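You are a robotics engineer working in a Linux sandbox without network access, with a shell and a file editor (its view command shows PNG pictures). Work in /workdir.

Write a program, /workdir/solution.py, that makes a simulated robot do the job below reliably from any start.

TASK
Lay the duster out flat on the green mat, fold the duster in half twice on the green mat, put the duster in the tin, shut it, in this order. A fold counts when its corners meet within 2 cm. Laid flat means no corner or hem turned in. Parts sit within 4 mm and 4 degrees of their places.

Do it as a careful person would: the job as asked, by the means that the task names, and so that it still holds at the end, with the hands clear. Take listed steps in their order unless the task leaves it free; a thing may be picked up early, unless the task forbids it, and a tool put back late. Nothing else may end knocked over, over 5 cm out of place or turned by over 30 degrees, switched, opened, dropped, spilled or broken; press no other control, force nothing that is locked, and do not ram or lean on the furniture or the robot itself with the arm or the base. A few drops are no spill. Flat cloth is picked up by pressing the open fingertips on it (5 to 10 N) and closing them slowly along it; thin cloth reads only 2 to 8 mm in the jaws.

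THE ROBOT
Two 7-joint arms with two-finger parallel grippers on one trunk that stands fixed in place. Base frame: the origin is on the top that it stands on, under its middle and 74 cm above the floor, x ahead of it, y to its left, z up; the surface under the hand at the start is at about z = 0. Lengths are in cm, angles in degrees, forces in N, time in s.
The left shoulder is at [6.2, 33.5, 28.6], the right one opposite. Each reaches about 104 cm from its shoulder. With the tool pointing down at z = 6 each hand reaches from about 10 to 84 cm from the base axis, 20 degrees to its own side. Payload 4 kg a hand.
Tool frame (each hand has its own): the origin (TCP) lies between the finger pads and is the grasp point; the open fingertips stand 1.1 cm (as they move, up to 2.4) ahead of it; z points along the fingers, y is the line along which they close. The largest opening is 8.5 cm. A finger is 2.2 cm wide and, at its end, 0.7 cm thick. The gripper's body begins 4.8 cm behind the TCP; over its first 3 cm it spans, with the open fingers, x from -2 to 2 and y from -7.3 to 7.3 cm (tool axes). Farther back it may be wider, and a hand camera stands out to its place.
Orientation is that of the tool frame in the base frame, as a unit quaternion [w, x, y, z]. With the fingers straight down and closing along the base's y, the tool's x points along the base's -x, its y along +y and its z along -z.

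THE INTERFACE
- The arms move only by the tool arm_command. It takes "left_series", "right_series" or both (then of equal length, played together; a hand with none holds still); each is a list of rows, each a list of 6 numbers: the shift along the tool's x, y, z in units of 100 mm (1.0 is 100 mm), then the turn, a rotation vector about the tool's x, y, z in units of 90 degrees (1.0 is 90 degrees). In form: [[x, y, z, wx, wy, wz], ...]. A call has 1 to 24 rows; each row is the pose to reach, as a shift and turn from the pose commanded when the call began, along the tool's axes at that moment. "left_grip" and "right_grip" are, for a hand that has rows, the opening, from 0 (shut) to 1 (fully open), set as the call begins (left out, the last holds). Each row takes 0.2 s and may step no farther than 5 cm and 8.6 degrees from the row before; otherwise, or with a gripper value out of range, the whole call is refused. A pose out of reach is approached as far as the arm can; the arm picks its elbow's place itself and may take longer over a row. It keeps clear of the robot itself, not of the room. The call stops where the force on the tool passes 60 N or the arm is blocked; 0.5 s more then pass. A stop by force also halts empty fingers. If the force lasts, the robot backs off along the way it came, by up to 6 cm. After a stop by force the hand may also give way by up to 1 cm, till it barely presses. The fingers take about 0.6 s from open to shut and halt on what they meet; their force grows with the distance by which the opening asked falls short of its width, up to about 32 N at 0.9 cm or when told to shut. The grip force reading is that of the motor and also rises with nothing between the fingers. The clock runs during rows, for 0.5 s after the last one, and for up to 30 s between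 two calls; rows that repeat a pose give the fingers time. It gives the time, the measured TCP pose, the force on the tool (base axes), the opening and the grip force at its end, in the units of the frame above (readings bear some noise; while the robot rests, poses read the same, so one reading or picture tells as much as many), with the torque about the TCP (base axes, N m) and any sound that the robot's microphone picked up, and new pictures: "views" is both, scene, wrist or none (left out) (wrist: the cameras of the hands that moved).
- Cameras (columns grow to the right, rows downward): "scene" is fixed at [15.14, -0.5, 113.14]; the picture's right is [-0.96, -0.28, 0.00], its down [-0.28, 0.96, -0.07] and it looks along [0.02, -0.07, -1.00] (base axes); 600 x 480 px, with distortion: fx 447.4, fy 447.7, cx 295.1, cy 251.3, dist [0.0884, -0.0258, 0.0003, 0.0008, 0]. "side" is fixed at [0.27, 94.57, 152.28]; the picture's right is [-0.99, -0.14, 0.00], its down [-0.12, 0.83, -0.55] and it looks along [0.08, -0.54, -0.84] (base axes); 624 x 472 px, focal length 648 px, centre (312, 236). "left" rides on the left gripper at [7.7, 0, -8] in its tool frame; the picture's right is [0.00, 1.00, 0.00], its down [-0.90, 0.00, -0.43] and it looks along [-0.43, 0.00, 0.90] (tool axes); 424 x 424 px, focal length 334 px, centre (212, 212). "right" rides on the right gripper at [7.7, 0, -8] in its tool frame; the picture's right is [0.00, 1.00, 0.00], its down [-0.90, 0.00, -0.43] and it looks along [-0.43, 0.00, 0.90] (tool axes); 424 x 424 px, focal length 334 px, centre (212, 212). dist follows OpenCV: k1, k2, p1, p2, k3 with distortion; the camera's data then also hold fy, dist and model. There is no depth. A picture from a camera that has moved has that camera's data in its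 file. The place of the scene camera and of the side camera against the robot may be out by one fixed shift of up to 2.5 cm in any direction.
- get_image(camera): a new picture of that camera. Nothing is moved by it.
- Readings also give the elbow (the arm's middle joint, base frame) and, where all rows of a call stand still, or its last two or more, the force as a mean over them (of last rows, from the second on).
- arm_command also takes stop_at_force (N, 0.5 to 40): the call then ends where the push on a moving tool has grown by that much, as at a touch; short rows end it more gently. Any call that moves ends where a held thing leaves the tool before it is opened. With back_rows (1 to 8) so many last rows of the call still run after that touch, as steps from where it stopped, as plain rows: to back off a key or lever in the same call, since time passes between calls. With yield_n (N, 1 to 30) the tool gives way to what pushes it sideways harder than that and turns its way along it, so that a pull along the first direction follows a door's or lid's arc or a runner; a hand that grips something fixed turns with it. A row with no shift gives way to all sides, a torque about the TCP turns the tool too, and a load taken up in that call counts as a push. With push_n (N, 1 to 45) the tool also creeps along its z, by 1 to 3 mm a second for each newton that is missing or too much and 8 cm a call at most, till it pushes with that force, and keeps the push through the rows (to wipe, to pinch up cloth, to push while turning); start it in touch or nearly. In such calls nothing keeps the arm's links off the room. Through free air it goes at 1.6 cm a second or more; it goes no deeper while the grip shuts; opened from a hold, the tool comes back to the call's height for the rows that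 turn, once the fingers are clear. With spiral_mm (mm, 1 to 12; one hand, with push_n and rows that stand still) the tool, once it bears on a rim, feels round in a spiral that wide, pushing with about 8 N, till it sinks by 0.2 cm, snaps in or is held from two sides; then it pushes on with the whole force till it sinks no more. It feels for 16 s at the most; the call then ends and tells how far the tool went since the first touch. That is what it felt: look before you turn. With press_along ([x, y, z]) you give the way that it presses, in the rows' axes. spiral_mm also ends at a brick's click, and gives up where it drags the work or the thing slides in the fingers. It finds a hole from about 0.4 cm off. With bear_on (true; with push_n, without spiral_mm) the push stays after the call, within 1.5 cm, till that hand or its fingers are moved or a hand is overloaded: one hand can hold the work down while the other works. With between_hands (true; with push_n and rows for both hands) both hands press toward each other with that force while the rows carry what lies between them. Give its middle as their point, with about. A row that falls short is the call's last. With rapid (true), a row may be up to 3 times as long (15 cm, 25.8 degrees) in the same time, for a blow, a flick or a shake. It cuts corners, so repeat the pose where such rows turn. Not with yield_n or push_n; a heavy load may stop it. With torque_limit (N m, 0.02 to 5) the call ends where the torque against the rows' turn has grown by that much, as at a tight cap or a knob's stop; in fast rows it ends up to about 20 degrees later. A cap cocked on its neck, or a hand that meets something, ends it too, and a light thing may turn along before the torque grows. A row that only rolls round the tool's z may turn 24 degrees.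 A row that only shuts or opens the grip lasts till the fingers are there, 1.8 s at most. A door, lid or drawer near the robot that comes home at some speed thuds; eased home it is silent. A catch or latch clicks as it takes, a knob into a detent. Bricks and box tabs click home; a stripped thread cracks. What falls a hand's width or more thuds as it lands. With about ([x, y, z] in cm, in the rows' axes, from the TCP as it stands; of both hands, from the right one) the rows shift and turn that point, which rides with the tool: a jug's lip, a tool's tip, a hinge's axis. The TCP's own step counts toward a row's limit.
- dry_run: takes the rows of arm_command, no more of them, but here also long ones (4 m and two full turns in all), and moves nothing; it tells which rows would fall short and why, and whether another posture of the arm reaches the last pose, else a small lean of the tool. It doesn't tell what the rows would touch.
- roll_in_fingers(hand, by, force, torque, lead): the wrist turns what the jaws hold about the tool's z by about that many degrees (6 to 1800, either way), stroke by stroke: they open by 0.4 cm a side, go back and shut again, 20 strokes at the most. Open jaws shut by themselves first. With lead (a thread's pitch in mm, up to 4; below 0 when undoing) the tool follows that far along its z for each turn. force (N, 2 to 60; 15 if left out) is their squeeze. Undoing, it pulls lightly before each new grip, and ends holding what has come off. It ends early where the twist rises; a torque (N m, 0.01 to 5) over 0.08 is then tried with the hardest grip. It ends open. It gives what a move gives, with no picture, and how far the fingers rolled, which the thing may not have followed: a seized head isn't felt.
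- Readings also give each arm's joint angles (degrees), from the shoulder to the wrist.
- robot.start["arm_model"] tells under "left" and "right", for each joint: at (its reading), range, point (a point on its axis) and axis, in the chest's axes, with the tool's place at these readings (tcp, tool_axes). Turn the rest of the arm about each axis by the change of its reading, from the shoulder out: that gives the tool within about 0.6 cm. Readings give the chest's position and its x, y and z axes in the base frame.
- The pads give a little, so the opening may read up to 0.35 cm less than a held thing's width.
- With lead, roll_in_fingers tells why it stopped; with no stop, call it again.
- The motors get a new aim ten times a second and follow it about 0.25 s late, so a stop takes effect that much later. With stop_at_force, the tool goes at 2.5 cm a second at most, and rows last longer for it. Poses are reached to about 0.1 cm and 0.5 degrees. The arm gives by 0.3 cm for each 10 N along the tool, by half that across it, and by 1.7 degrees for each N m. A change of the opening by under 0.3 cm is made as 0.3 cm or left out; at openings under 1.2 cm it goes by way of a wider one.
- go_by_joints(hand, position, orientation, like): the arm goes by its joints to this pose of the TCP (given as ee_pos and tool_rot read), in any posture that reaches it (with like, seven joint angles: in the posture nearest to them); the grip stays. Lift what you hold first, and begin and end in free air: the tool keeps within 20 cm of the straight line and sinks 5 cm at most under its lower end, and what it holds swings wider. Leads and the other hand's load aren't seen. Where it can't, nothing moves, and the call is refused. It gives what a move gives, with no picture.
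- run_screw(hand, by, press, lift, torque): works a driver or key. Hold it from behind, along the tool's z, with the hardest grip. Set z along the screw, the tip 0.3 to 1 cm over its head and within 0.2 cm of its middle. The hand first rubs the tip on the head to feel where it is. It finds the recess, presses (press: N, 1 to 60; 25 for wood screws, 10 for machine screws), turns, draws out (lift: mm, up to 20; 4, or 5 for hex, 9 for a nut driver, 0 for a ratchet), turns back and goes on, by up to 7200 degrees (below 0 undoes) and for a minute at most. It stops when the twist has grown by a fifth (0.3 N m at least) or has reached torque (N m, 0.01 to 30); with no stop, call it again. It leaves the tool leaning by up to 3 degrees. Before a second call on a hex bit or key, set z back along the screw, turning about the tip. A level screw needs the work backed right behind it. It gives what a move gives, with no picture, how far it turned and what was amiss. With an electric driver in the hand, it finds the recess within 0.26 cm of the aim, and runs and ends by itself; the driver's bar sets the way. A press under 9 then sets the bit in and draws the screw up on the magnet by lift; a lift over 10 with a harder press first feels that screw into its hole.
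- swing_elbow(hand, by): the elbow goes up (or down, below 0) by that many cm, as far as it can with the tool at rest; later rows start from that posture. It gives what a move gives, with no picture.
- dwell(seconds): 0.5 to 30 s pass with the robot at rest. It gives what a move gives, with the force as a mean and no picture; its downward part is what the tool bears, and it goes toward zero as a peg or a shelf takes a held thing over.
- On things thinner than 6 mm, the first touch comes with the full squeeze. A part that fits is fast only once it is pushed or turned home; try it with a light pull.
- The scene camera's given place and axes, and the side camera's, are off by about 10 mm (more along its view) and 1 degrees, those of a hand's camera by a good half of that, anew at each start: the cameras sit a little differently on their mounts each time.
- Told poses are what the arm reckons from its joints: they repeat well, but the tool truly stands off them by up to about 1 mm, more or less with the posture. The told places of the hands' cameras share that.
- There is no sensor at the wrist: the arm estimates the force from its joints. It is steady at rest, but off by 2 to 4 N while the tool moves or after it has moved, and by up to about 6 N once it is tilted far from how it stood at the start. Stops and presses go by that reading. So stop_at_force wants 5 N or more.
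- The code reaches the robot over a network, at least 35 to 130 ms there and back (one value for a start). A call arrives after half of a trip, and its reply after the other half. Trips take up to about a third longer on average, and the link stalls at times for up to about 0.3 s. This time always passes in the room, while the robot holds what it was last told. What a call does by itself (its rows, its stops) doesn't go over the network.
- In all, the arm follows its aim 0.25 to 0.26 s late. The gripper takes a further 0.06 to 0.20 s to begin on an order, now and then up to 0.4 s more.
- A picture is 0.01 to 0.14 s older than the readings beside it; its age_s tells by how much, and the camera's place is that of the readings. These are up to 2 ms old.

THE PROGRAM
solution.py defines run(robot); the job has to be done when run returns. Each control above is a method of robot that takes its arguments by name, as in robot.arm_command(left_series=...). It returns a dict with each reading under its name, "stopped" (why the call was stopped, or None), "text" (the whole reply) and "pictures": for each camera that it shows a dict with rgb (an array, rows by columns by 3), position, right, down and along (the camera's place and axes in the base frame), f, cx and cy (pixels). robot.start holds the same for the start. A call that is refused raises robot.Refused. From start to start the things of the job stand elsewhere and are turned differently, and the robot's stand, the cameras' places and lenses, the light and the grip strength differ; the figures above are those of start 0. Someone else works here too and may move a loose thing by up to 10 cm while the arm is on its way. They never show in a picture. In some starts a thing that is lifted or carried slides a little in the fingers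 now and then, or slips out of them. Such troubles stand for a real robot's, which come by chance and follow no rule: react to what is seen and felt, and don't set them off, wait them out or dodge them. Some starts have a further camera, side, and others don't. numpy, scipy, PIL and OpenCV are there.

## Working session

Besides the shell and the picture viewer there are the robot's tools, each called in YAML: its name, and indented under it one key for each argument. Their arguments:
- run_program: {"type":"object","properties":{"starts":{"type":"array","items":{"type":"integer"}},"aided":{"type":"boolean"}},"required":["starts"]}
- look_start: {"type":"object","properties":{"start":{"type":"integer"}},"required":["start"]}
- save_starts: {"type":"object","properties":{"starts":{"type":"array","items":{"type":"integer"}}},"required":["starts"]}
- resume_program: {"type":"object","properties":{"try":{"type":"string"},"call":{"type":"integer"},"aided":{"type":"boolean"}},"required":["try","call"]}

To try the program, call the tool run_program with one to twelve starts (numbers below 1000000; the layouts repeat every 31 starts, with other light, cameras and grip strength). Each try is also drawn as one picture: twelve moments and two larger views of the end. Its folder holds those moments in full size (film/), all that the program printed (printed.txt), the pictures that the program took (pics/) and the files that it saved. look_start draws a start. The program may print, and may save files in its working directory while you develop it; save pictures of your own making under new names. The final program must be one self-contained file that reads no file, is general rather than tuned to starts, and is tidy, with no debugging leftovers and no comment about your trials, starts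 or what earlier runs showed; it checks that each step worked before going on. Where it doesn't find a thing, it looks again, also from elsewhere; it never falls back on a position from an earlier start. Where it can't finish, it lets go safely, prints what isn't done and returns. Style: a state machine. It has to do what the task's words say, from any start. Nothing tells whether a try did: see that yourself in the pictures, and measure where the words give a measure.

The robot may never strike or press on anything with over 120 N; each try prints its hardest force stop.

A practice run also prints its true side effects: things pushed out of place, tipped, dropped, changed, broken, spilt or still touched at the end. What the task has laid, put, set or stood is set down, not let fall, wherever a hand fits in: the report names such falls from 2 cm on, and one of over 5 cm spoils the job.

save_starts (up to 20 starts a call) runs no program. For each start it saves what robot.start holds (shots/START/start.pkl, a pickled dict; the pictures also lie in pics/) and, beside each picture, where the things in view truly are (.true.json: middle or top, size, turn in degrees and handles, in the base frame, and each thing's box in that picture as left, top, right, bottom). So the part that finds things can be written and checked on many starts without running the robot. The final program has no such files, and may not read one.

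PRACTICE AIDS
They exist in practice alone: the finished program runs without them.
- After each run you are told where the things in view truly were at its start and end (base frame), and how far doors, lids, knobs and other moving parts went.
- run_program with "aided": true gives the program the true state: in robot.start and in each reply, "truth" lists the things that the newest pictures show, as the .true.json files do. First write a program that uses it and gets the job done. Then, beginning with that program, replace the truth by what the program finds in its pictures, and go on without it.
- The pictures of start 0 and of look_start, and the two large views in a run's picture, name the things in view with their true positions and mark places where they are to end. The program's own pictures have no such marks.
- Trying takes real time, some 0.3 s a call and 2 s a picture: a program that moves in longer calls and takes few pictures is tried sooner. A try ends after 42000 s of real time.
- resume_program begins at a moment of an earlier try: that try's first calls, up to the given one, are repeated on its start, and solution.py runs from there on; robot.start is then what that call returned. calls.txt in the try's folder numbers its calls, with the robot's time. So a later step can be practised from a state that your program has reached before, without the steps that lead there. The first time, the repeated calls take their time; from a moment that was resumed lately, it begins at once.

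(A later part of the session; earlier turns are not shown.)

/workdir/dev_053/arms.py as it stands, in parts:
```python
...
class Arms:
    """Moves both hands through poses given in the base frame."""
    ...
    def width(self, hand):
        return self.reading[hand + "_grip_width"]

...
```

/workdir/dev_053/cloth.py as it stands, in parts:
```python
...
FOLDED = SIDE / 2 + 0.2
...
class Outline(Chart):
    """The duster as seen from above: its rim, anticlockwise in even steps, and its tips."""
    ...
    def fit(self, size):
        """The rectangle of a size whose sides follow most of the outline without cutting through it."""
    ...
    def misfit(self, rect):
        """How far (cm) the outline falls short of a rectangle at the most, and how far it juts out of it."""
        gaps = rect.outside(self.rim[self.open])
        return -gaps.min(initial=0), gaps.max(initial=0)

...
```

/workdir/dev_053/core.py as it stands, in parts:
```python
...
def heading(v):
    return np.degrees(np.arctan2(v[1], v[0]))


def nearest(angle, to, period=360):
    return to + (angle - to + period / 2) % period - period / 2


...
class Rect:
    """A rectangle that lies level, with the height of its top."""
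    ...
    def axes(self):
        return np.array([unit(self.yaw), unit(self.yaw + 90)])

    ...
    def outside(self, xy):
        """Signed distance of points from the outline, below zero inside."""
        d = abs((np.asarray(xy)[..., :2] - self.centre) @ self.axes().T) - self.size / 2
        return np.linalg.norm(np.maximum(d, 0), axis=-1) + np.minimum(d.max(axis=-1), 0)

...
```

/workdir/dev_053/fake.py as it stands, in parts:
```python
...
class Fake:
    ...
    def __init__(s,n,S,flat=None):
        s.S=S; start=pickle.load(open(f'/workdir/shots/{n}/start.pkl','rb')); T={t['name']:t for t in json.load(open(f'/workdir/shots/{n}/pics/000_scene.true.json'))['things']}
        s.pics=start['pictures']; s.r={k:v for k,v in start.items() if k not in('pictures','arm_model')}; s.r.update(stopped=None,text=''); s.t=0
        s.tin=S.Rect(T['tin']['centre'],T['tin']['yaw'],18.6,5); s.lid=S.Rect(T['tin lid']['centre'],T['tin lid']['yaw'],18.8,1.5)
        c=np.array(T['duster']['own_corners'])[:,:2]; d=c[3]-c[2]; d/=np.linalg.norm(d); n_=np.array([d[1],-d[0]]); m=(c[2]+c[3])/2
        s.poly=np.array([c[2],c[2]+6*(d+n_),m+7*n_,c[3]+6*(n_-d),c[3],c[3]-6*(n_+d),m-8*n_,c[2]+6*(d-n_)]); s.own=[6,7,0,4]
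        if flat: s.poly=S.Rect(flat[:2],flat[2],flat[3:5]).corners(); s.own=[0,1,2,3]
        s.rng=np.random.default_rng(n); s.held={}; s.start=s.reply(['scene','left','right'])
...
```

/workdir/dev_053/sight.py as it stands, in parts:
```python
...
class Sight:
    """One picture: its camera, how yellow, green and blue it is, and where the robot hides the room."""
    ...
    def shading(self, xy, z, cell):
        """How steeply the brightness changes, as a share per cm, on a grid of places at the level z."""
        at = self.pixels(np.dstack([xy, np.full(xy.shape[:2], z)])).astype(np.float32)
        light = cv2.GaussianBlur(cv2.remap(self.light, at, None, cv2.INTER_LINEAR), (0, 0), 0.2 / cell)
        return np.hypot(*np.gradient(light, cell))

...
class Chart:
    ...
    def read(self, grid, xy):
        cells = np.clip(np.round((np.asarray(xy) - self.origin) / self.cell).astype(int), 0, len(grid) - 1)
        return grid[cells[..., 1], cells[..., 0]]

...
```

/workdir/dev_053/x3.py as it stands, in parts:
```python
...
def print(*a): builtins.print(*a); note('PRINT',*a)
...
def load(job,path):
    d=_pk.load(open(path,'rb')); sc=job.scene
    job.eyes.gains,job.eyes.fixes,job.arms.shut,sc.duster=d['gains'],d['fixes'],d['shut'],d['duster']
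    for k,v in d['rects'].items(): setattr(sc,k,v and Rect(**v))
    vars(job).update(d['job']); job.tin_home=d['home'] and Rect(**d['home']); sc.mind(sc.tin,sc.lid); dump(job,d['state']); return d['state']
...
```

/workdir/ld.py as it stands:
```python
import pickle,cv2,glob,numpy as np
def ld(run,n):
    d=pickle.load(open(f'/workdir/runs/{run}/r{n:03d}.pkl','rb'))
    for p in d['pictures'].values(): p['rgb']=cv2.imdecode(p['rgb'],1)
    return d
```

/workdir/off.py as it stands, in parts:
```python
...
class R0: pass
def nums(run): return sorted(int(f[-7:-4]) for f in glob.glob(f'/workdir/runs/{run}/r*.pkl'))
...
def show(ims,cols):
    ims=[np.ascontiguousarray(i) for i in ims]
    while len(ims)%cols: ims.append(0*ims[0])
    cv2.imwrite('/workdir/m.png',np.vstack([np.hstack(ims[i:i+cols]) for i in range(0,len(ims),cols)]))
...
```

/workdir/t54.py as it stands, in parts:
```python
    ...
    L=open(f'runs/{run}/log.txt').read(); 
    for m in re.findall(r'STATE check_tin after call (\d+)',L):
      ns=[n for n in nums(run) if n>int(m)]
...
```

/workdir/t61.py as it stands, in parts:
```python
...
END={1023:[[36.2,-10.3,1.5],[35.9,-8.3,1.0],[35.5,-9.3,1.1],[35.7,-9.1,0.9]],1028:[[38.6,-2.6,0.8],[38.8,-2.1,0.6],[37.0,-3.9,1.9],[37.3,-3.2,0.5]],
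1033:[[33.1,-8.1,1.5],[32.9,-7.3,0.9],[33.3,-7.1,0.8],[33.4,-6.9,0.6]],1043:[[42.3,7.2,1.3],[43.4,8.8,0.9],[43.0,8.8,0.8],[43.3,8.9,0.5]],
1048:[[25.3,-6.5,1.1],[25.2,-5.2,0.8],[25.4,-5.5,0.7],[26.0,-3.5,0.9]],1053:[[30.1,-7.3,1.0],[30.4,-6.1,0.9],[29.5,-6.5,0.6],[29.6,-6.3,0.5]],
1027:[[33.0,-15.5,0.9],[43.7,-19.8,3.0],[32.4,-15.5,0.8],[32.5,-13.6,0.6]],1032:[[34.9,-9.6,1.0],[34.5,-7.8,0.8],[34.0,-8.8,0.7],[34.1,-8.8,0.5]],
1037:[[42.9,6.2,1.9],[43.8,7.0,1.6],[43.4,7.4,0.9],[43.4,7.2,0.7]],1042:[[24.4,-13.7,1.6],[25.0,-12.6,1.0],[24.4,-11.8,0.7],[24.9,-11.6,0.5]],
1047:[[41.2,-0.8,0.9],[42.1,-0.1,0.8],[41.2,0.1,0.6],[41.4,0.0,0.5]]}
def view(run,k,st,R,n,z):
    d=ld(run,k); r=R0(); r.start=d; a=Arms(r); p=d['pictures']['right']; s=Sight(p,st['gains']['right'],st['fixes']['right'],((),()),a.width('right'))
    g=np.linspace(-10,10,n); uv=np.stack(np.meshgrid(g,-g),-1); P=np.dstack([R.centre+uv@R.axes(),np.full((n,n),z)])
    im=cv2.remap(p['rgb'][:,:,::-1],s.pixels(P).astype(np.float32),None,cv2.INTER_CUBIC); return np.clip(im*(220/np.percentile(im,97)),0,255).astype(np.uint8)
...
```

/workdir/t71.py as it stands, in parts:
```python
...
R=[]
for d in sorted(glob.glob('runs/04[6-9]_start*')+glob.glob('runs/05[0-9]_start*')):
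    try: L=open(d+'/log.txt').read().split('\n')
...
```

```bash
cd /workdir; cat t61.py; cat off.py | head -50; sed -n 1,213p dev/sight.py | grep -n "class \|def " 
```

```text
# unaided: packet on the mat (at stow) and in the tin (at check_tin), with the true end corners
from off import *
import pickle
END={1023:[[36.2,-10.3,1.5],[35.9,-8.3,1.0],[35.5,-9.3,1.1],[35.7,-9.1,0.9]],1028:[[38.6,-2.6,0.8],[38.8,-2.1,0.6],[37.0,-3.9,1.9],[37.3,-3.2,0.5]],
1033:[[33.1,-8.1,1.5],[32.9,-7.3,0.9],[33.3,-7.1,0.8],[33.4,-6.9,0.6]],1043:[[42.3,7.2,1.3],[43.4,8.8,0.9],[43.0,8.8,0.8],[43.3,8.9,0.5]],
1048:[[25.3,-6.5,1.1],[25.2,-5.2,0.8],[25.4,-5.5,0.7],[26.0,-3.5,0.9]],1053:[[30.1,-7.3,1.0],[30.4,-6.1,0.9],[29.5,-6.5,0.6],[29.6,-6.3,0.5]],
1027:[[33.0,-15.5,0.9],[43.7,-19.8,3.0],[32.4,-15.5,0.8],[32.5,-13.6,0.6]],1032:[[34.9,-9.6,1.0],[34.5,-7.8,0.8],[34.0,-8.8,0.7],[34.1,-8.8,0.5]],
1037:[[42.9,6.2,1.9],[43.8,7.0,1.6],[43.4,7.4,0.9],[43.4,7.2,0.7]],1042:[[24.4,-13.7,1.6],[25.0,-12.6,1.0],[24.4,-11.8,0.7],[24.9,-11.6,0.5]],
1047:[[41.2,-0.8,0.9],[42.1,-0.1,0.8],[41.2,0.1,0.6],[41.4,0.0,0.5]]}
def view(run,k,st,R,n,z):
    d=ld(run,k); r=R0(); r.start=d; a=Arms(r); p=d['pictures']['right']; s=Sight(p,st['gains']['right'],st['fixes']['right'],((),()),a.width('right'))
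    g=np.linspace(-10,10,n); uv=np.stack(np.meshgrid(g,-g),-1); P=np.dstack([R.centre+uv@R.axes(),np.full((n,n),z)])
    im=cv2.remap(p['rgb'][:,:,::-1],s.pixels(P).astype(np.float32),None,cv2.INTER_CUBIC); return np.clip(im*(220/np.percentile(im,97)),0,255).astype(np.uint8)
if __name__=='__main__':
  ims=[];n=320
  for k,T in END.items():
    run=f'052_start{k}';T=np.array(T)
    L=open(f'runs/{run}/log.txt').read(); st=pickle.load(open(sorted(glob.glob(f'runs/{run}/state*.pk'))[-1],'rb'))
    f=lambda s:[x for x in nums(run) if x>int(re.findall(f'STATE {s} after call (\\d+)',L)[0])][0]
    tin=Rect(**st['rects']['tin']); c=tin.centre; R=Rect(c,nearest(tin.yaw,heading(T[:,:2].mean(0)-c)-135,90),1)
    a=view(run,f('stow'),st,Rect((24.4,21.6),0,1),n,1.0); im=view(run,f('check_tin'),st,R,n,1.2)
    for i in np.argsort(T[:,2]):
        u=(T[i,:2]-c)@R.axes().T; cv2.circle(im,(int((u[0]+10)/20*n),int((10-u[1])/20*n)),2,(0,0,255),-1)
    sp=np.linalg.norm(T[:,None]-T,axis=-1).max()
    cv2.putText(im,f'{k} {sp:.1f} yaw{R.yaw%360:.0f}',(4,14),0,.5,(255,255,255)); ims+=[a,im]
    print(k,round(sp,2),((T[:,:2]-c)@R.axes().T).round(1)[np.argsort(-T[:,2])].tolist())
  show(ims,6)
import glob,re,sys,time
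from ld import *
exec(''.join(open(f'/workdir/dev/{n}.py').read() for n in ('core','sight','cloth','arms','eyes')))
class R0: pass
def nums(run): return sorted(int(f[-7:-4]) for f in glob.glob(f'/workdir/runs/{run}/r*.pkl'))
def replay(run,fixes=None,only=None):
    r=R0(); r.start=ld(run,0); a=Arms(r); e=Eyes(r,a); out={}
    if fixes: e.fixes.update(fixes)
    if r.start['time']>1:
        import pickle; e.gains=pickle.load(open(f'/workdir/cal{run.split("start")[1]}.pkl','rb'))[0]
    for n in nums(run)[1:]:
        if only and n not in only: continue
        d=ld(run,n)
        if 'left_ee_pos' in d: a.reading=d
        for c,p in d['pictures'].items():
            s=Sight(p,e.gains[c],e.fixes[c],e.hiding(c),a.width(c) if c in HANDS else None); s.rgb=p['rgb']; s.cam=c; s.truth={t['name']:t for t in d.get('truth',[])}; s.n=n
            out[n,c]=s
    return out,{t['name']:t for t in r.start.get('truth',[])}
def calib(run):
    S,T=replay(run); L=list(S.values())
    ch=Chart([L[2],L[5]],'green',(15,15),40,0.4).keep_largest(1.5); m0=bounding(ch.rim,0.2)
    mat,fx=calibrate([(s.cam,s) for s in L[1:8]],m0)
    for s in L[1:]: s.correct(fx[s.cam])
    return L,T
def topdown(s,ch,z=0.3):
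    at=s.pixels(np.dstack([ch.xy,np.full(ch.xy.shape[:2],z)])).astype(np.float32)
    return cv2.remap(s.rgb[:,:,::-1],at,None,cv2.INTER_CUBIC)
def px(ch,p): return tuple(int(v) for v in np.round((np.asarray(p)[:2]-ch.origin)/ch.cell))
def show(ims,cols):
    ims=[np.ascontiguousarray(i) for i in ims]
    while len(ims)%cols: ims.append(0*ims[0])
    cv2.imwrite('/workdir/m.png',np.vstack([np.hstack(ims[i:i+cols]) for i in range(0,len(ims),cols)]))
def upright(im): return np.ascontiguousarray(im.transpose(1,0,2)[::-1,::-1])
def draw(s,o,c=None,label='',size=530):
    im=upright(topdown(s,o)); k=size/len(im); im=cv2.resize(im,(size,size),interpolation=cv2.INTER_CUBIC)
    P=lambda p:tuple(int(v) for v in (size-(np.asarray(p)[:2]-o.origin)/o.cell*k-k/2)[::-1])
    for p,op in zip(o.rim[::3],o.open[::3]): cv2.circle(im,P(p),0,(255,0,0) if op else (0,0,255),-1)
    if c is not None:
        for i,p in enumerate(c): cv2.circle(im,P(p),2,(255,255,255),-1);cv2.putText(im,str(i),P(p),0,.45,(255,255,255),1)
    for t in o.tips:
        cv2.line(im,P(t.place),P(t.place+2*unit(t.inward)),(0,0,255),1); cv2.putText(im,f'{t.quality:.2f}',P(t.place-1.5*unit(t.inward)),0,.4,(0,0,200),1)
    cv2.putText(im,label,(3,14),0,.5,(0,0,255),1)
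    return im
14:def white_gains(rgb):
24:class Sight:
27:    def __init__(self, picture, gains, fix, balls, opening=None):
49:    def correct(self, fix):
54:    def pixels(self, points):
63:    def ground(self, pixels, z):
68:    def sample(self, points, colour, blue_hides):
77:    def shading(self, xy, z, cell):
83:    def outline(self, colour):
96:class Chart:
99:    def __init__(self, sights, colour, centre, reach, cell, z=0.3, blue_hides=True):
109:    def places(self, cells):
112:    def read(self, grid, xy):
116:    def disc(self, radius):
120:    def keep_largest(self, gap):
134:def bounding(points, top=0.0):
139:def calibrate(sights, mat):
144:    def unpack(v):
147:    def misfit(v, limit):
161:def find_squares(sights, side, centre, reach, least):
182:def knob_in(sight, centre, reach):
197:def fit_box(sights, guess, top):
205:    def misfit(v):
```

```bash
cd /workdir; cat > t72.py <<'E'
# the packet in the tin: picture, outline measures and the true corner spread
from off import *
from t61 import END,view
import pickle,ast
ims=[];n=230;R=[]
for d in sorted(glob.glob('runs/04[89]_start*')+glob.glob('runs/05[0-9]_start*')):
    run=d[5:]
    try: L=open(d+'/log.txt').read()
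    except: continue
    m=re.search(r'STATE check_tin after call (\d+)',L)
    if not m: continue
    try: k=[x for x in nums(run) if x>int(m[1])][0]
    except: continue
    st=pickle.load(open(sorted(glob.glob(d+'/state*.pk'))[-1],'rb')); tin=Rect(**st['rects']['tin']); r=R0(); r.start=dd=ld(run,k); a=Arms(r)
    if 'right' not in dd['pictures']: continue
    t={t['name']:t for t in dd.get('truth',[])}.get('duster'); T=np.array(t['own_corners']) if t else np.array(END[int(run[9:])])
    s=Sight(dd['pictures']['right'],st['gains']['right'],st['fixes']['right'],((),()),a.width('right'))
    o=Outline([s],tin.centre,13,z=1.2,blue_hides=False)
    if o.area<20: continue
    sq=o.fit((FOLDED,FOLDED)); sp=np.linalg.norm(T[:,None]-T,axis=-1).max(); mf=o.misfit(sq)
    sh=np.percentile(s.shading(o.xy,1.2,o.cell)[sq.outside(o.xy)<-2],99)
    R.append((sp,run,mf,o.area,sh,k,st,tin,T))
for sp,run,mf,ar,sh,k,st,tin,T in sorted(R,key=lambda r:r[0]):
    print('%.1f %s short %.2f over %.2f sum %.2f area %.0f shade %.2f'%(sp,run[:3]+' '+run[9:],*mf,sum(mf),ar,sh))
    if run[:3]>='052' or sp>3:
        c=tin.centre; F=Rect(c,nearest(tin.yaw,heading(T[:,:2].mean(0)-c)-135,90),1); im=view(run,k,st,F,n,1.2)
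        for i in range(4):
            u=(T[i,:2]-c)@F.axes().T; cv2.circle(im,(int((u[0]+10)/20*n),int((10-u[1])/20*n)),2,(0,0,255),-1)
        cv2.putText(im,f'{run[9:]} {sp:.1f} m{sum(mf):.1f}',(4,14),0,.5,(255,255,255)); ims.append(im)
show(ims,7)
E
python3 t72.py
```

```text
1.1 051 458 short 0.91 over 0.00 sum 0.91 area 186 shade 0.11
1.1 052 1047 short 0.43 over 0.04 sum 0.48 area 191 shade 0.09
1.2 052 1053 short 0.79 over 0.11 sum 0.90 area 189 shade 0.10
1.3 051 462 short 0.42 over 0.07 sum 0.48 area 191 shade 0.08
1.3 048 348 short 0.53 over 0.00 sum 0.53 area 187 shade 0.10
1.3 053 1087 short 1.10 over 0.11 sum 1.21 area 184 shade 0.20
1.4 051 439 short 0.45 over 0.01 sum 0.46 area 189 shade 0.09
1.4 053 1113 short 0.61 over 0.06 sum 0.67 area 190 shade 0.08
1.4 053 1097 short 0.87 over 0.01 sum 0.89 area 189 shade 0.12
1.5 048 363 short 0.86 over 0.04 sum 0.91 area 186 shade 0.15
1.5 053 1092 short 0.97 over 0.33 sum 1.30 area 186 shade 0.15
1.5 052 1033 short 1.55 over 0.28 sum 1.83 area 187 shade 0.19
1.6 053 1098 short 1.86 over 0.09 sum 1.96 area 179 shade 0.32
1.6 052 1037 short 0.57 over 0.00 sum 0.57 area 188 shade 0.11
1.7 051 442 short 2.94 over 0.17 sum 3.11 area 170 shade 1.23
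1.9 052 1032 short 0.54 over 0.10 sum 0.64 area 189 shade 0.08
2.1 052 1023 short 0.56 over 0.09 sum 0.64 area 191 shade 0.08
2.1 052 1043 short 0.67 over 0.09 sum 0.75 area 188 shade 0.10
2.2 048 343 short 0.34 over 0.38 sum 0.72 area 199 shade 0.25
2.3 048 368 short 0.55 over 0.26 sum 0.81 area 196 shade 0.16
2.4 050 416 short 0.40 over 0.36 sum 0.75 area 198 shade 0.09
2.4 053 1107 short 0.82 over 0.00 sum 0.82 area 188 shade 0.13
2.4 052 1042 short 0.52 over 0.00 sum 0.52 area 188 shade 0.14
2.4 048 341 short 0.52 over 0.24 sum 0.76 area 193 shade 0.09
2.5 053 1093 short 0.80 over 0.15 sum 0.94 area 193 shade 0.11
2.5 050 410 short 1.27 over 0.43 sum 1.70 area 195 shade 0.25
2.6 050 407 short 0.66 over 0.31 sum 0.96 area 190 shade 0.13
2.8 050 421 short 0.54 over 0.25 sum 0.80 area 195 shade 0.11
2.9 052 1028 short 1.41 over 1.24 sum 2.65 area 186 shade 0.19
3.1 052 1048 short 0.94 over 0.30 sum 1.24 area 191 shade 0.21
3.2 048 347 short 1.66 over 1.10 sum 2.76 area 184 shade 0.28
3.3 050 412 short 0.66 over 0.39 sum 1.05 area 194 shade 0.28
3.3 048 364 short 1.10 over 0.22 sum 1.32 area 185 shade 0.11
3.4 050 408 short 0.84 over 0.91 sum 1.75 area 205 shade 0.14
3.5 048 344 short 1.04 over 0.01 sum 1.05 area 184 shade 0.23
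3.8 050 413 short 0.63 over 0.85 sum 1.48 area 211 shade 0.35
4.4 050 414 short 1.95 over 0.65 sum 2.60 area 182 shade 0.39
5.8 051 438 short 2.00 over 0.78 sum 2.78 area 191 shade 0.36
6.3 053 1114 short 2.30 over 1.04 sum 3.34 area 196 shade 0.29
8.8 051 447 short 1.85 over 0.33 sum 2.18 area 171 shade 0.60
13.0 052 1027 short 1.19 over 0.01 sum 1.20 area 184 shade 0.41
15.2 050 415 short 2.23 over 0.37 sum 2.60 area 146 shade 0.95
18.1 050 406 short 5.07 over 1.81 sum 6.88 area 88 shade 1.91
19.1 050 417 short 0.25 over 0.34 sum 0.58 area 48 shade 0.20
```

View /workdir/m.png

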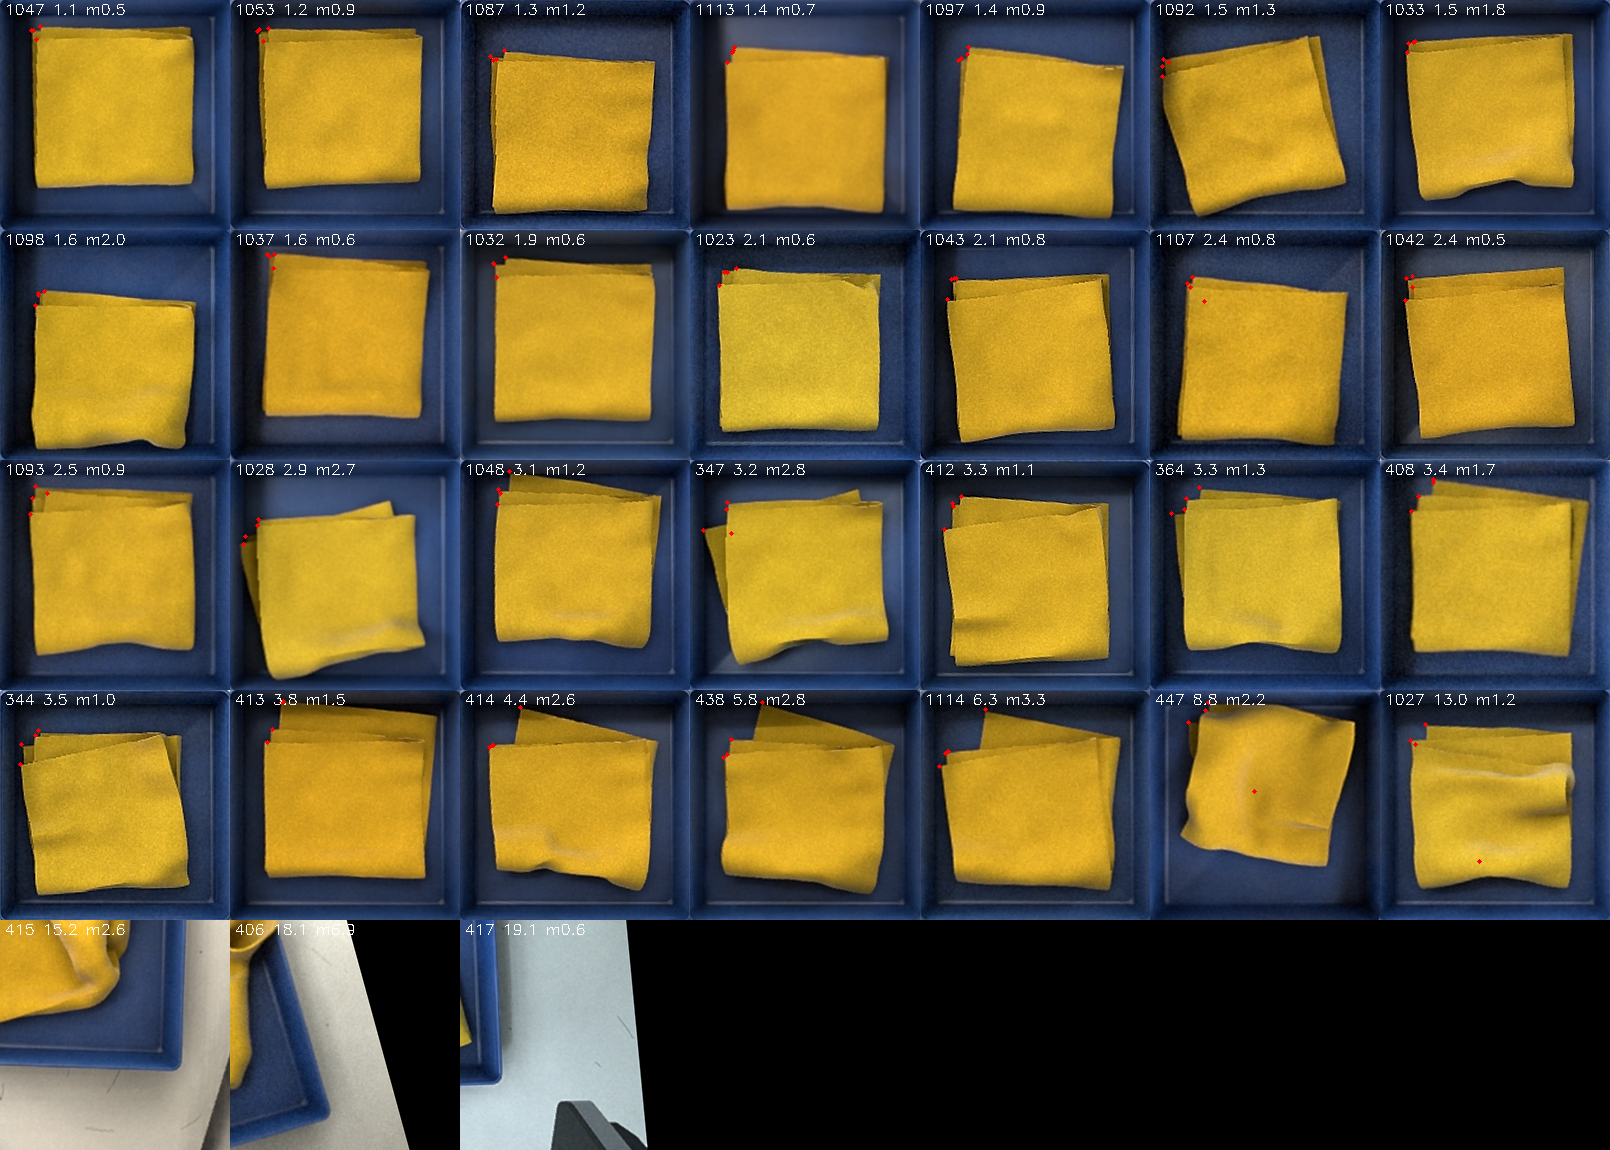

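```bash
cd /workdir; for d in runs/0[3-5]*_start*; do [ -f $d/log.txt ] && s=$(grep "^STATE" $d/log.txt | awk '{print $2}' | uniq | tr '\n' ' ') && echo "$s" | grep -q "check_tin make_room" && echo $d "$s" | sed 's/.*check_tin make_room/'$(basename $d)' ... /'; done; grep -o "t=[0-9.]* real=[0-9]*" runs/052_start1038/log.txt | awk 'NR%45==0' | tr '\n' ';'
```

```text
030_start19 ...  spread 
030_start2 ...  spread 
030_start3 ...  spread 
030_start6 ...  spread 
031_start18 ...  spread 
031_start7 ...  spread 
040_start125 ...  spread 
050_start406 ...  spread 
050_start415 ...  spread 
050_start417 ...  spread 
t=109.5 real=136;t=210.2 real=480;t=301.4 real=975;t=396.4 real=1506;t=480.7 real=1834;t=580.5 real=2218;t=683.0 real=2604;t=773.5 real=3074;t=863.2 real=3358;t=953.6 real=3783;t=1034.7 real=4207;t=1120.4 real=4425;t=1204.8 real=4673;t=1296.2 real=5288;t=1379.5 real=5549;t=1465.3 real=5895;
```

```bash
cd /workdir; A=20,12,30 python3 st.py 265 6 053_start1088:197-300 053_start1103:181-300 051_start437:170-420; grep "^STATE" runs/051_start437/log.txt | awk '{printf "%s@%s ",$2,$7}'; echo;  grep "^STATE" runs/052_start1038/log.txt | awk '{printf "%s@%s ",$2,$7}'
```

```text
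find_things@0.0 make_room@57.8 make_room@75.6 spread@78.4 spread@120.0 spread@199.9 spread@237.8 spread@256.6 fold_once@265.0 fold_twice@318.1 check_folds@408.4 unfold@411.4 spread@447.1 spread@517.3 spread@585.4 spread@623.5 spread@641.8 spread@674.6 spread@690.1 fold_once@696.0 fold_twice@747.5 check_folds@838.7 unfold@841.8 spread@875.9 
find_things@0.0 make_room@71.2 make_room@88.8 make_room@103.8 make_room@118.1 spread@120.5 spread@165.4 spread@247.6 spread@325.8 spread@396.4 spread@420.2 spread@509.7 spread@586.0 spread@659.7 spread@738.2 spread@763.7 spread@781.4 spread@800.5 spread@817.9 spread@836.2 spread@909.5 spread@933.4 spread@949.8 spread@964.5 spread@1024.3 spread@1049.2 spread@1086.3 spread@1116.3 spread@1149.0 spread@1167.0 spread@1191.5 spread@1225.9 spread@1299.9 spread@1329.0 spread@1358.1 spread@1387.6 spread@1445.4 
```

View /workdir/m.png

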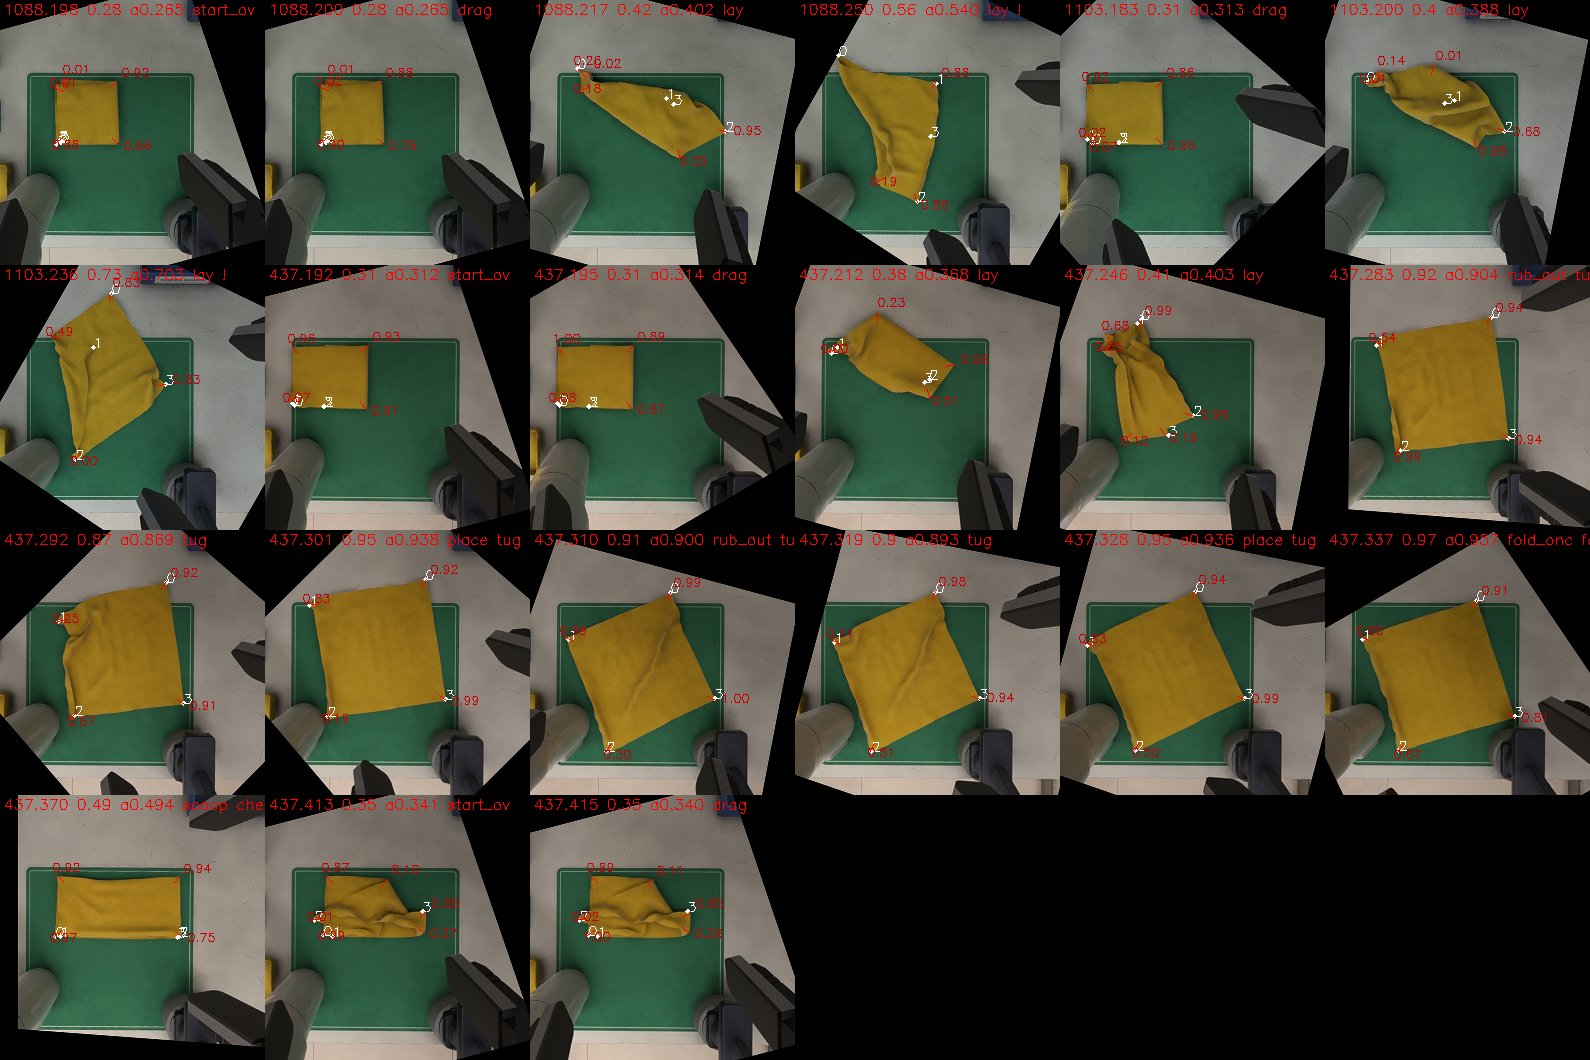

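```bash
cd /workdir; cat > t73.py <<'E'
import glob,re,ast,numpy as np
R=[]
for d in sorted(glob.glob('runs/05[0-9]_start*')):
    try: L=open(d+'/log.txt').read().split('\n')
    except: continue
    for i,l in enumerate(L):
        if l.startswith('STATE check_folds'):
            r=[x for x in L[i-14:i] if x.startswith('    r [')][-3:]
            mf=[x for x in L[i:i+40] if x.startswith('== misfit')]
            if not mf: continue
            f=lambda x:(x[x.index('F'):x.index(' q ')])
            R.append((float(r[0].split(' q ')[0].split()[-1]),d[5:8]+' '+d[14:],r[0][6:r[0].index(' F')],f(r[0]),'|',f(r[1]).split(' w')[0],f(r[2]).split(' w')[0],mf[0].split('->')[1]))
for r in sorted(R): print(*r[1:])
E
python3 t73.py
```

```text
052 1027 [22.7, 24.64, 4.2] F [-1.0, -1.0, 0.0] w 0.29 6.7 | F [-1.0, -1.0, -0.1] F [-1.0, -0.7, -0.6]  [0.33 0.20]
051 439 [22.6, 24.87, 4.23] F [0.5, 0.3, 1.0] w 0.25 21.0 | F [0.4, 0.3, 0.9] F [-0.6, 0.2, -2.2]  [0.29 0.13]
053 1114 [22.67, 25.02, 4.1] F [-0.1, -0.8, 3.0] w 0.25 21.0 | F [-0.8, -0.5, 3.7] F [-0.5, -0.9, 1.1]  [0.34 0.02]
050 415 [22.71, 24.63, 4.19] F [-0.2, 1.2, 0.8] w 0.24 21.1 | F [-0.2, 1.2, 1.0] F [0.4, 1.2, 1.3]  [0.27 0.11]
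052 1037 [22.71, 24.47, 4.26] F [-0.1, 1.9, 0.6] w 0.24 21.7 | F [-0.1, 1.7, -0.4] F [-0.7, 2.7, -0.4]  [0.24 0.16]
051 438 [22.55, 24.84, 4.19] F [0.8, -0.1, 2.0] w 0.23 21.8 | F [0.7, 0.5, 1.4] F [0.6, 0.6, 0.1]  [0.37 0.31]
050 408 [22.6, 24.61, 4.22] F [-0.1, 0.7, 3.4] w 0.24 22.6 | F [-1.3, 0.6, 2.3] F [-0.5, -0.1, -0.6]  [0.23 0.18]
052 1043 [22.61, 24.54, 4.14] F [0.7, 0.8, 0.6] w 0.24 25.0 | F [0.6, 0.8, 0.1] F [-0.4, -1.2, -0.7]  [0.35 0.21]
052 1048 [22.34, 24.56, 4.22] F [1.1, -0.7, -0.2] w 0.24 25.4 | F [1.0, 0.2, -0.6] F [1.8, 1.0, -1.0]  [0.26 0.23]
051 447 [22.57, 24.91, 4.16] F [0.4, -0.6, 2.7] w 0.23 26.6 | F [1.9, -0.6, 2.4] F [0.5, 2.1, 0.5]  [0.44 0.29]
053 1098 [22.48, 25.05, 4.37] F [0.6, 1.9, -0.9] w 0.23 27.4 | F [0.4, 1.9, -1.0] F [0.3, 1.0, -0.9]  [0.34 0.00]
050 417 [22.25, 24.65, 4.25] F [2.2, 0.2, 1.1] w 0.24 27.6 | F [2.1, -0.3, -0.1] F [1.7, 1.0, -0.9]  [0.30 0.29]
053 1092 [22.59, 25.06, 4.29] F [0.7, -0.2, 0.6] w 0.23 28.0 | F [0.6, -0.7, 1.2] F [-0.2, -0.1, 0.2]  [0.54 0.34]
051 445 [22.44, 24.56, 4.27] F [-3.5, 0.0, 1.0] w 0.24 28.3 | F [-3.1, -0.3, 0.6] F [-2.2, -0.2, 1.2]  [0.26 0.03]
051 437 [22.81, 25.03, 4.24] F [0.1, 1.1, -1.1] w 0.21 28.5 | F [0.3, 1.7, -1.6] F [0.2, -0.1, -1.5]  [0.47 9.06]
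051 451 [22.51, 24.81, 4.11] F [-0.6, -2.2, 1.4] w 0.23 28.8 | F [-0.5, -1.9, 0.7] F [-0.2, -0.2, -1.6]  [0.24 0.20]
051 458 [22.62, 24.7, 4.28] F [-2.4, -0.4, -0.1] w 0.23 28.9 | F [-2.6, -0.4, -1.0] F [-2.4, 1.0, -0.6]  [0.27 0.24]
051 437 [22.67, 25.02, 4.21] F [0.7, 0.2, -1.0] w 0.23 29.1 | F [-0.6, 1.3, -2.0] F [-0.5, 1.5, -0.6]  [0.25 3.53]
051 452 [22.34, 24.62, 4.15] F [1.1, -0.1, -0.6] w 0.25 29.4 | F [0.3, 0.8, 0.6] F [0.5, 1.0, -2.7]  [0.39 0.30]
050 411 [22.67, 24.54, 4.17] F [1.5, 0.7, 0.5] w 0.25 31.1 | F [1.4, 0.4, 0.3] F [-0.2, -0.3, 0.5]  [0.42 0.80]
052 1028 [22.59, 24.68, 4.14] F [0.0, 1.1, 2.6] w 0.24 33.3 | F [-0.3, -0.4, 1.7] F [0.3, 0.1, 1.0]  [0.24 0.21]
050 410 [22.72, 24.8, 4.15] F [-0.2, 1.6, 2.4] w 0.24 35.6 | F [-0.3, 1.6, 1.9] F [-0.6, 3.6, -0.2]  [0.27 0.17]
051 462 [22.85, 24.74, 4.19] F [-0.9, 2.5, 0.3] w 0.24 35.8 | F [-0.9, 1.1, 0.7] F [-1.7, 1.6, -0.3]  [0.68 1.56]
053 1102 [22.86, 24.99, 4.21] F [1.6, 0.2, 1.0] w 0.24 35.8 | F [1.8, 0.5, 0.8] F [-0.7, 0.9, 0.6]  [0.33 0.04]
053 1113 [22.38, 25.3, 4.16] F [-0.1, -0.3, 0.9] w 0.25 35.8 | F [-0.1, -0.1, 0.9] F [-0.6, 0.3, 1.1]  [0.29 0.08]
051 462 [22.69, 24.59, 4.34] F [-1.0, 1.3, 0.9] w 0.24 36.1 | F [-1.1, 1.5, 0.9] F [-1.9, 1.6, -0.7]  [0.24 0.24]
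050 413 [22.51, 24.58, 4.16] F [0.4, -3.9, 2.2] w 0.24 36.3 | F [1.9, -2.7, 1.3] F [1.1, -2.4, 1.5]  [0.20 0.10]
052 1042 [22.69, 24.69, 4.05] F [0.1, 0.5, -0.8] w 0.23 36.4 | F [-0.7, 0.9, -0.3] F [-0.2, 1.8, 0.0]  [0.37 0.07]
050 421 [22.9, 24.78, 4.22] F [-2.1, 0.6, 0.6] w 0.23 36.5 | F [0.1, 0.1, 1.1] F [-1.1, 1.1, -0.1]  [0.54 0.24]
050 406 [23.16, 24.5, 4.22] F [2.3, 0.8, -0.3] w 0.23 36.7 | F [2.4, 0.8, -0.7] F [-0.3, -1.2, -1.1]  [0.34 0.26]
053 1088 [22.8, 25.2, 4.33] F [0.0, -1.2, 2.2] w 0.24 37.6 | F [0.2, -1.0, 2.5] F [0.6, 0.4, -1.1]  [0.65 0.39]
052 1032 [22.98, 24.82, 4.15] F [0.5, 1.0, 0.1] w 0.23 37.7 | F [0.4, 0.9, -1.2] F [1.3, 1.2, -1.9]  [0.32 0.08]
050 407 [22.76, 25.03, 4.18] F [-1.4, 0.2, 1.2] w 0.24 38.3 | F [-1.3, -0.1, 0.9] F [-1.5, 0.1, -0.3]  [0.49 0.27]
052 1023 [22.25, 24.64, 4.21] F [-0.1, -1.4, 1.8] w 0.24 38.6 | F [0.2, -0.5, 0.8] F [1.4, -3.0, 1.5]  [0.34 0.09]
053 1093 [22.66, 25.13, 4.22] F [0.0, -1.2, 1.6] w 0.25 38.6 | F [0.0, -0.5, -0.1] F [-1.8, -0.7, 0.1]  [0.28 0.18]
053 1097 [22.69, 25.38, 4.29] F [-0.4, -1.9, 2.0] w 0.25 38.6 | F [-0.2, -1.5, 1.0] F [-1.5, 0.0, -0.7]  [0.36 0.16]
050 416 [22.74, 24.58, 4.27] F [-1.2, -0.7, 0.8] w 0.23 40.1 | F [-0.9, -0.9, 0.0] F [-1.9, -0.4, -0.7]  [0.28 0.33]
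050 414 [22.64, 24.56, 4.18] F [-2.4, 2.4, 3.2] w 0.25 41.1 | F [-2.0, 2.2, 2.4] F [-1.0, 1.6, 1.4]  [0.27 0.12]
051 442 [22.69, 24.73, 4.23] F [-1.0, -1.4, 2.5] w 0.24 41.5 | F [-1.1, -1.2, 2.0] F [-2.2, 2.7, 1.2]  [0.25 0.09]
051 442 [22.67, 24.82, 4.25] F [-1.3, 0.3, 3.5] w 0.24 41.7 | F [-1.6, -0.3, 1.9] F [0.8, 0.7, 0.4]  [0.33 0.27]
053 1107 [22.66, 25.33, 4.24] F [0.5, 1.6, 0.9] w 0.24 41.8 | F [-0.1, 1.9, 0.6] F [0.0, 0.1, -0.1]  [0.36 0.16]
051 459 [22.56, 24.54, 4.16] F [-0.3, 0.7, 1.1] w 0.25 41.9 | F [-0.3, 0.5, -0.3] F [-2.1, -0.4, -0.6]  [0.39 0.21]
052 1033 [22.47, 24.77, 4.17] F [-0.6, 0.0, 2.4] w 0.25 41.9 | F [-0.3, 0.1, 0.5] F [1.0, 0.8, -0.5]  [0.42 0.32]
052 1053 [22.7, 24.55, 4.21] F [-1.5, 1.6, 0.7] w 0.25 42.5 | F [-0.7, -0.1, 1.3] F [-1.4, 0.3, -0.4]  [0.30 0.14]
053 1087 [22.64, 25.02, 4.2] F [0.3, -1.2, 3.4] w 0.24 42.9 | F [0.3, -1.0, 3.0] F [1.3, 0.1, 2.3]  [0.51 0.06]
050 412 [22.82, 24.38, 4.17] F [1.3, -0.3, 4.1] w 0.24 43.2 | F [0.4, -0.1, 3.2] F [-0.5, -0.7, 0.8]  [0.49 0.14]
053 1103 [22.57, 25.14, 4.22] F [0.1, 1.7, -0.6] w 0.24 43.6 | F [0.1, 1.7, -0.6] F [-0.9, 0.8, -1.4]  [0.35 3.54]
052 1047 [22.89, 24.86, 4.1] F [-0.3, 4.2, 2.7] w 0.25 45.1 | F [0.6, 3.8, 1.2] F [1.4, 1.7, 0.6]  [0.28 0.12]
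```

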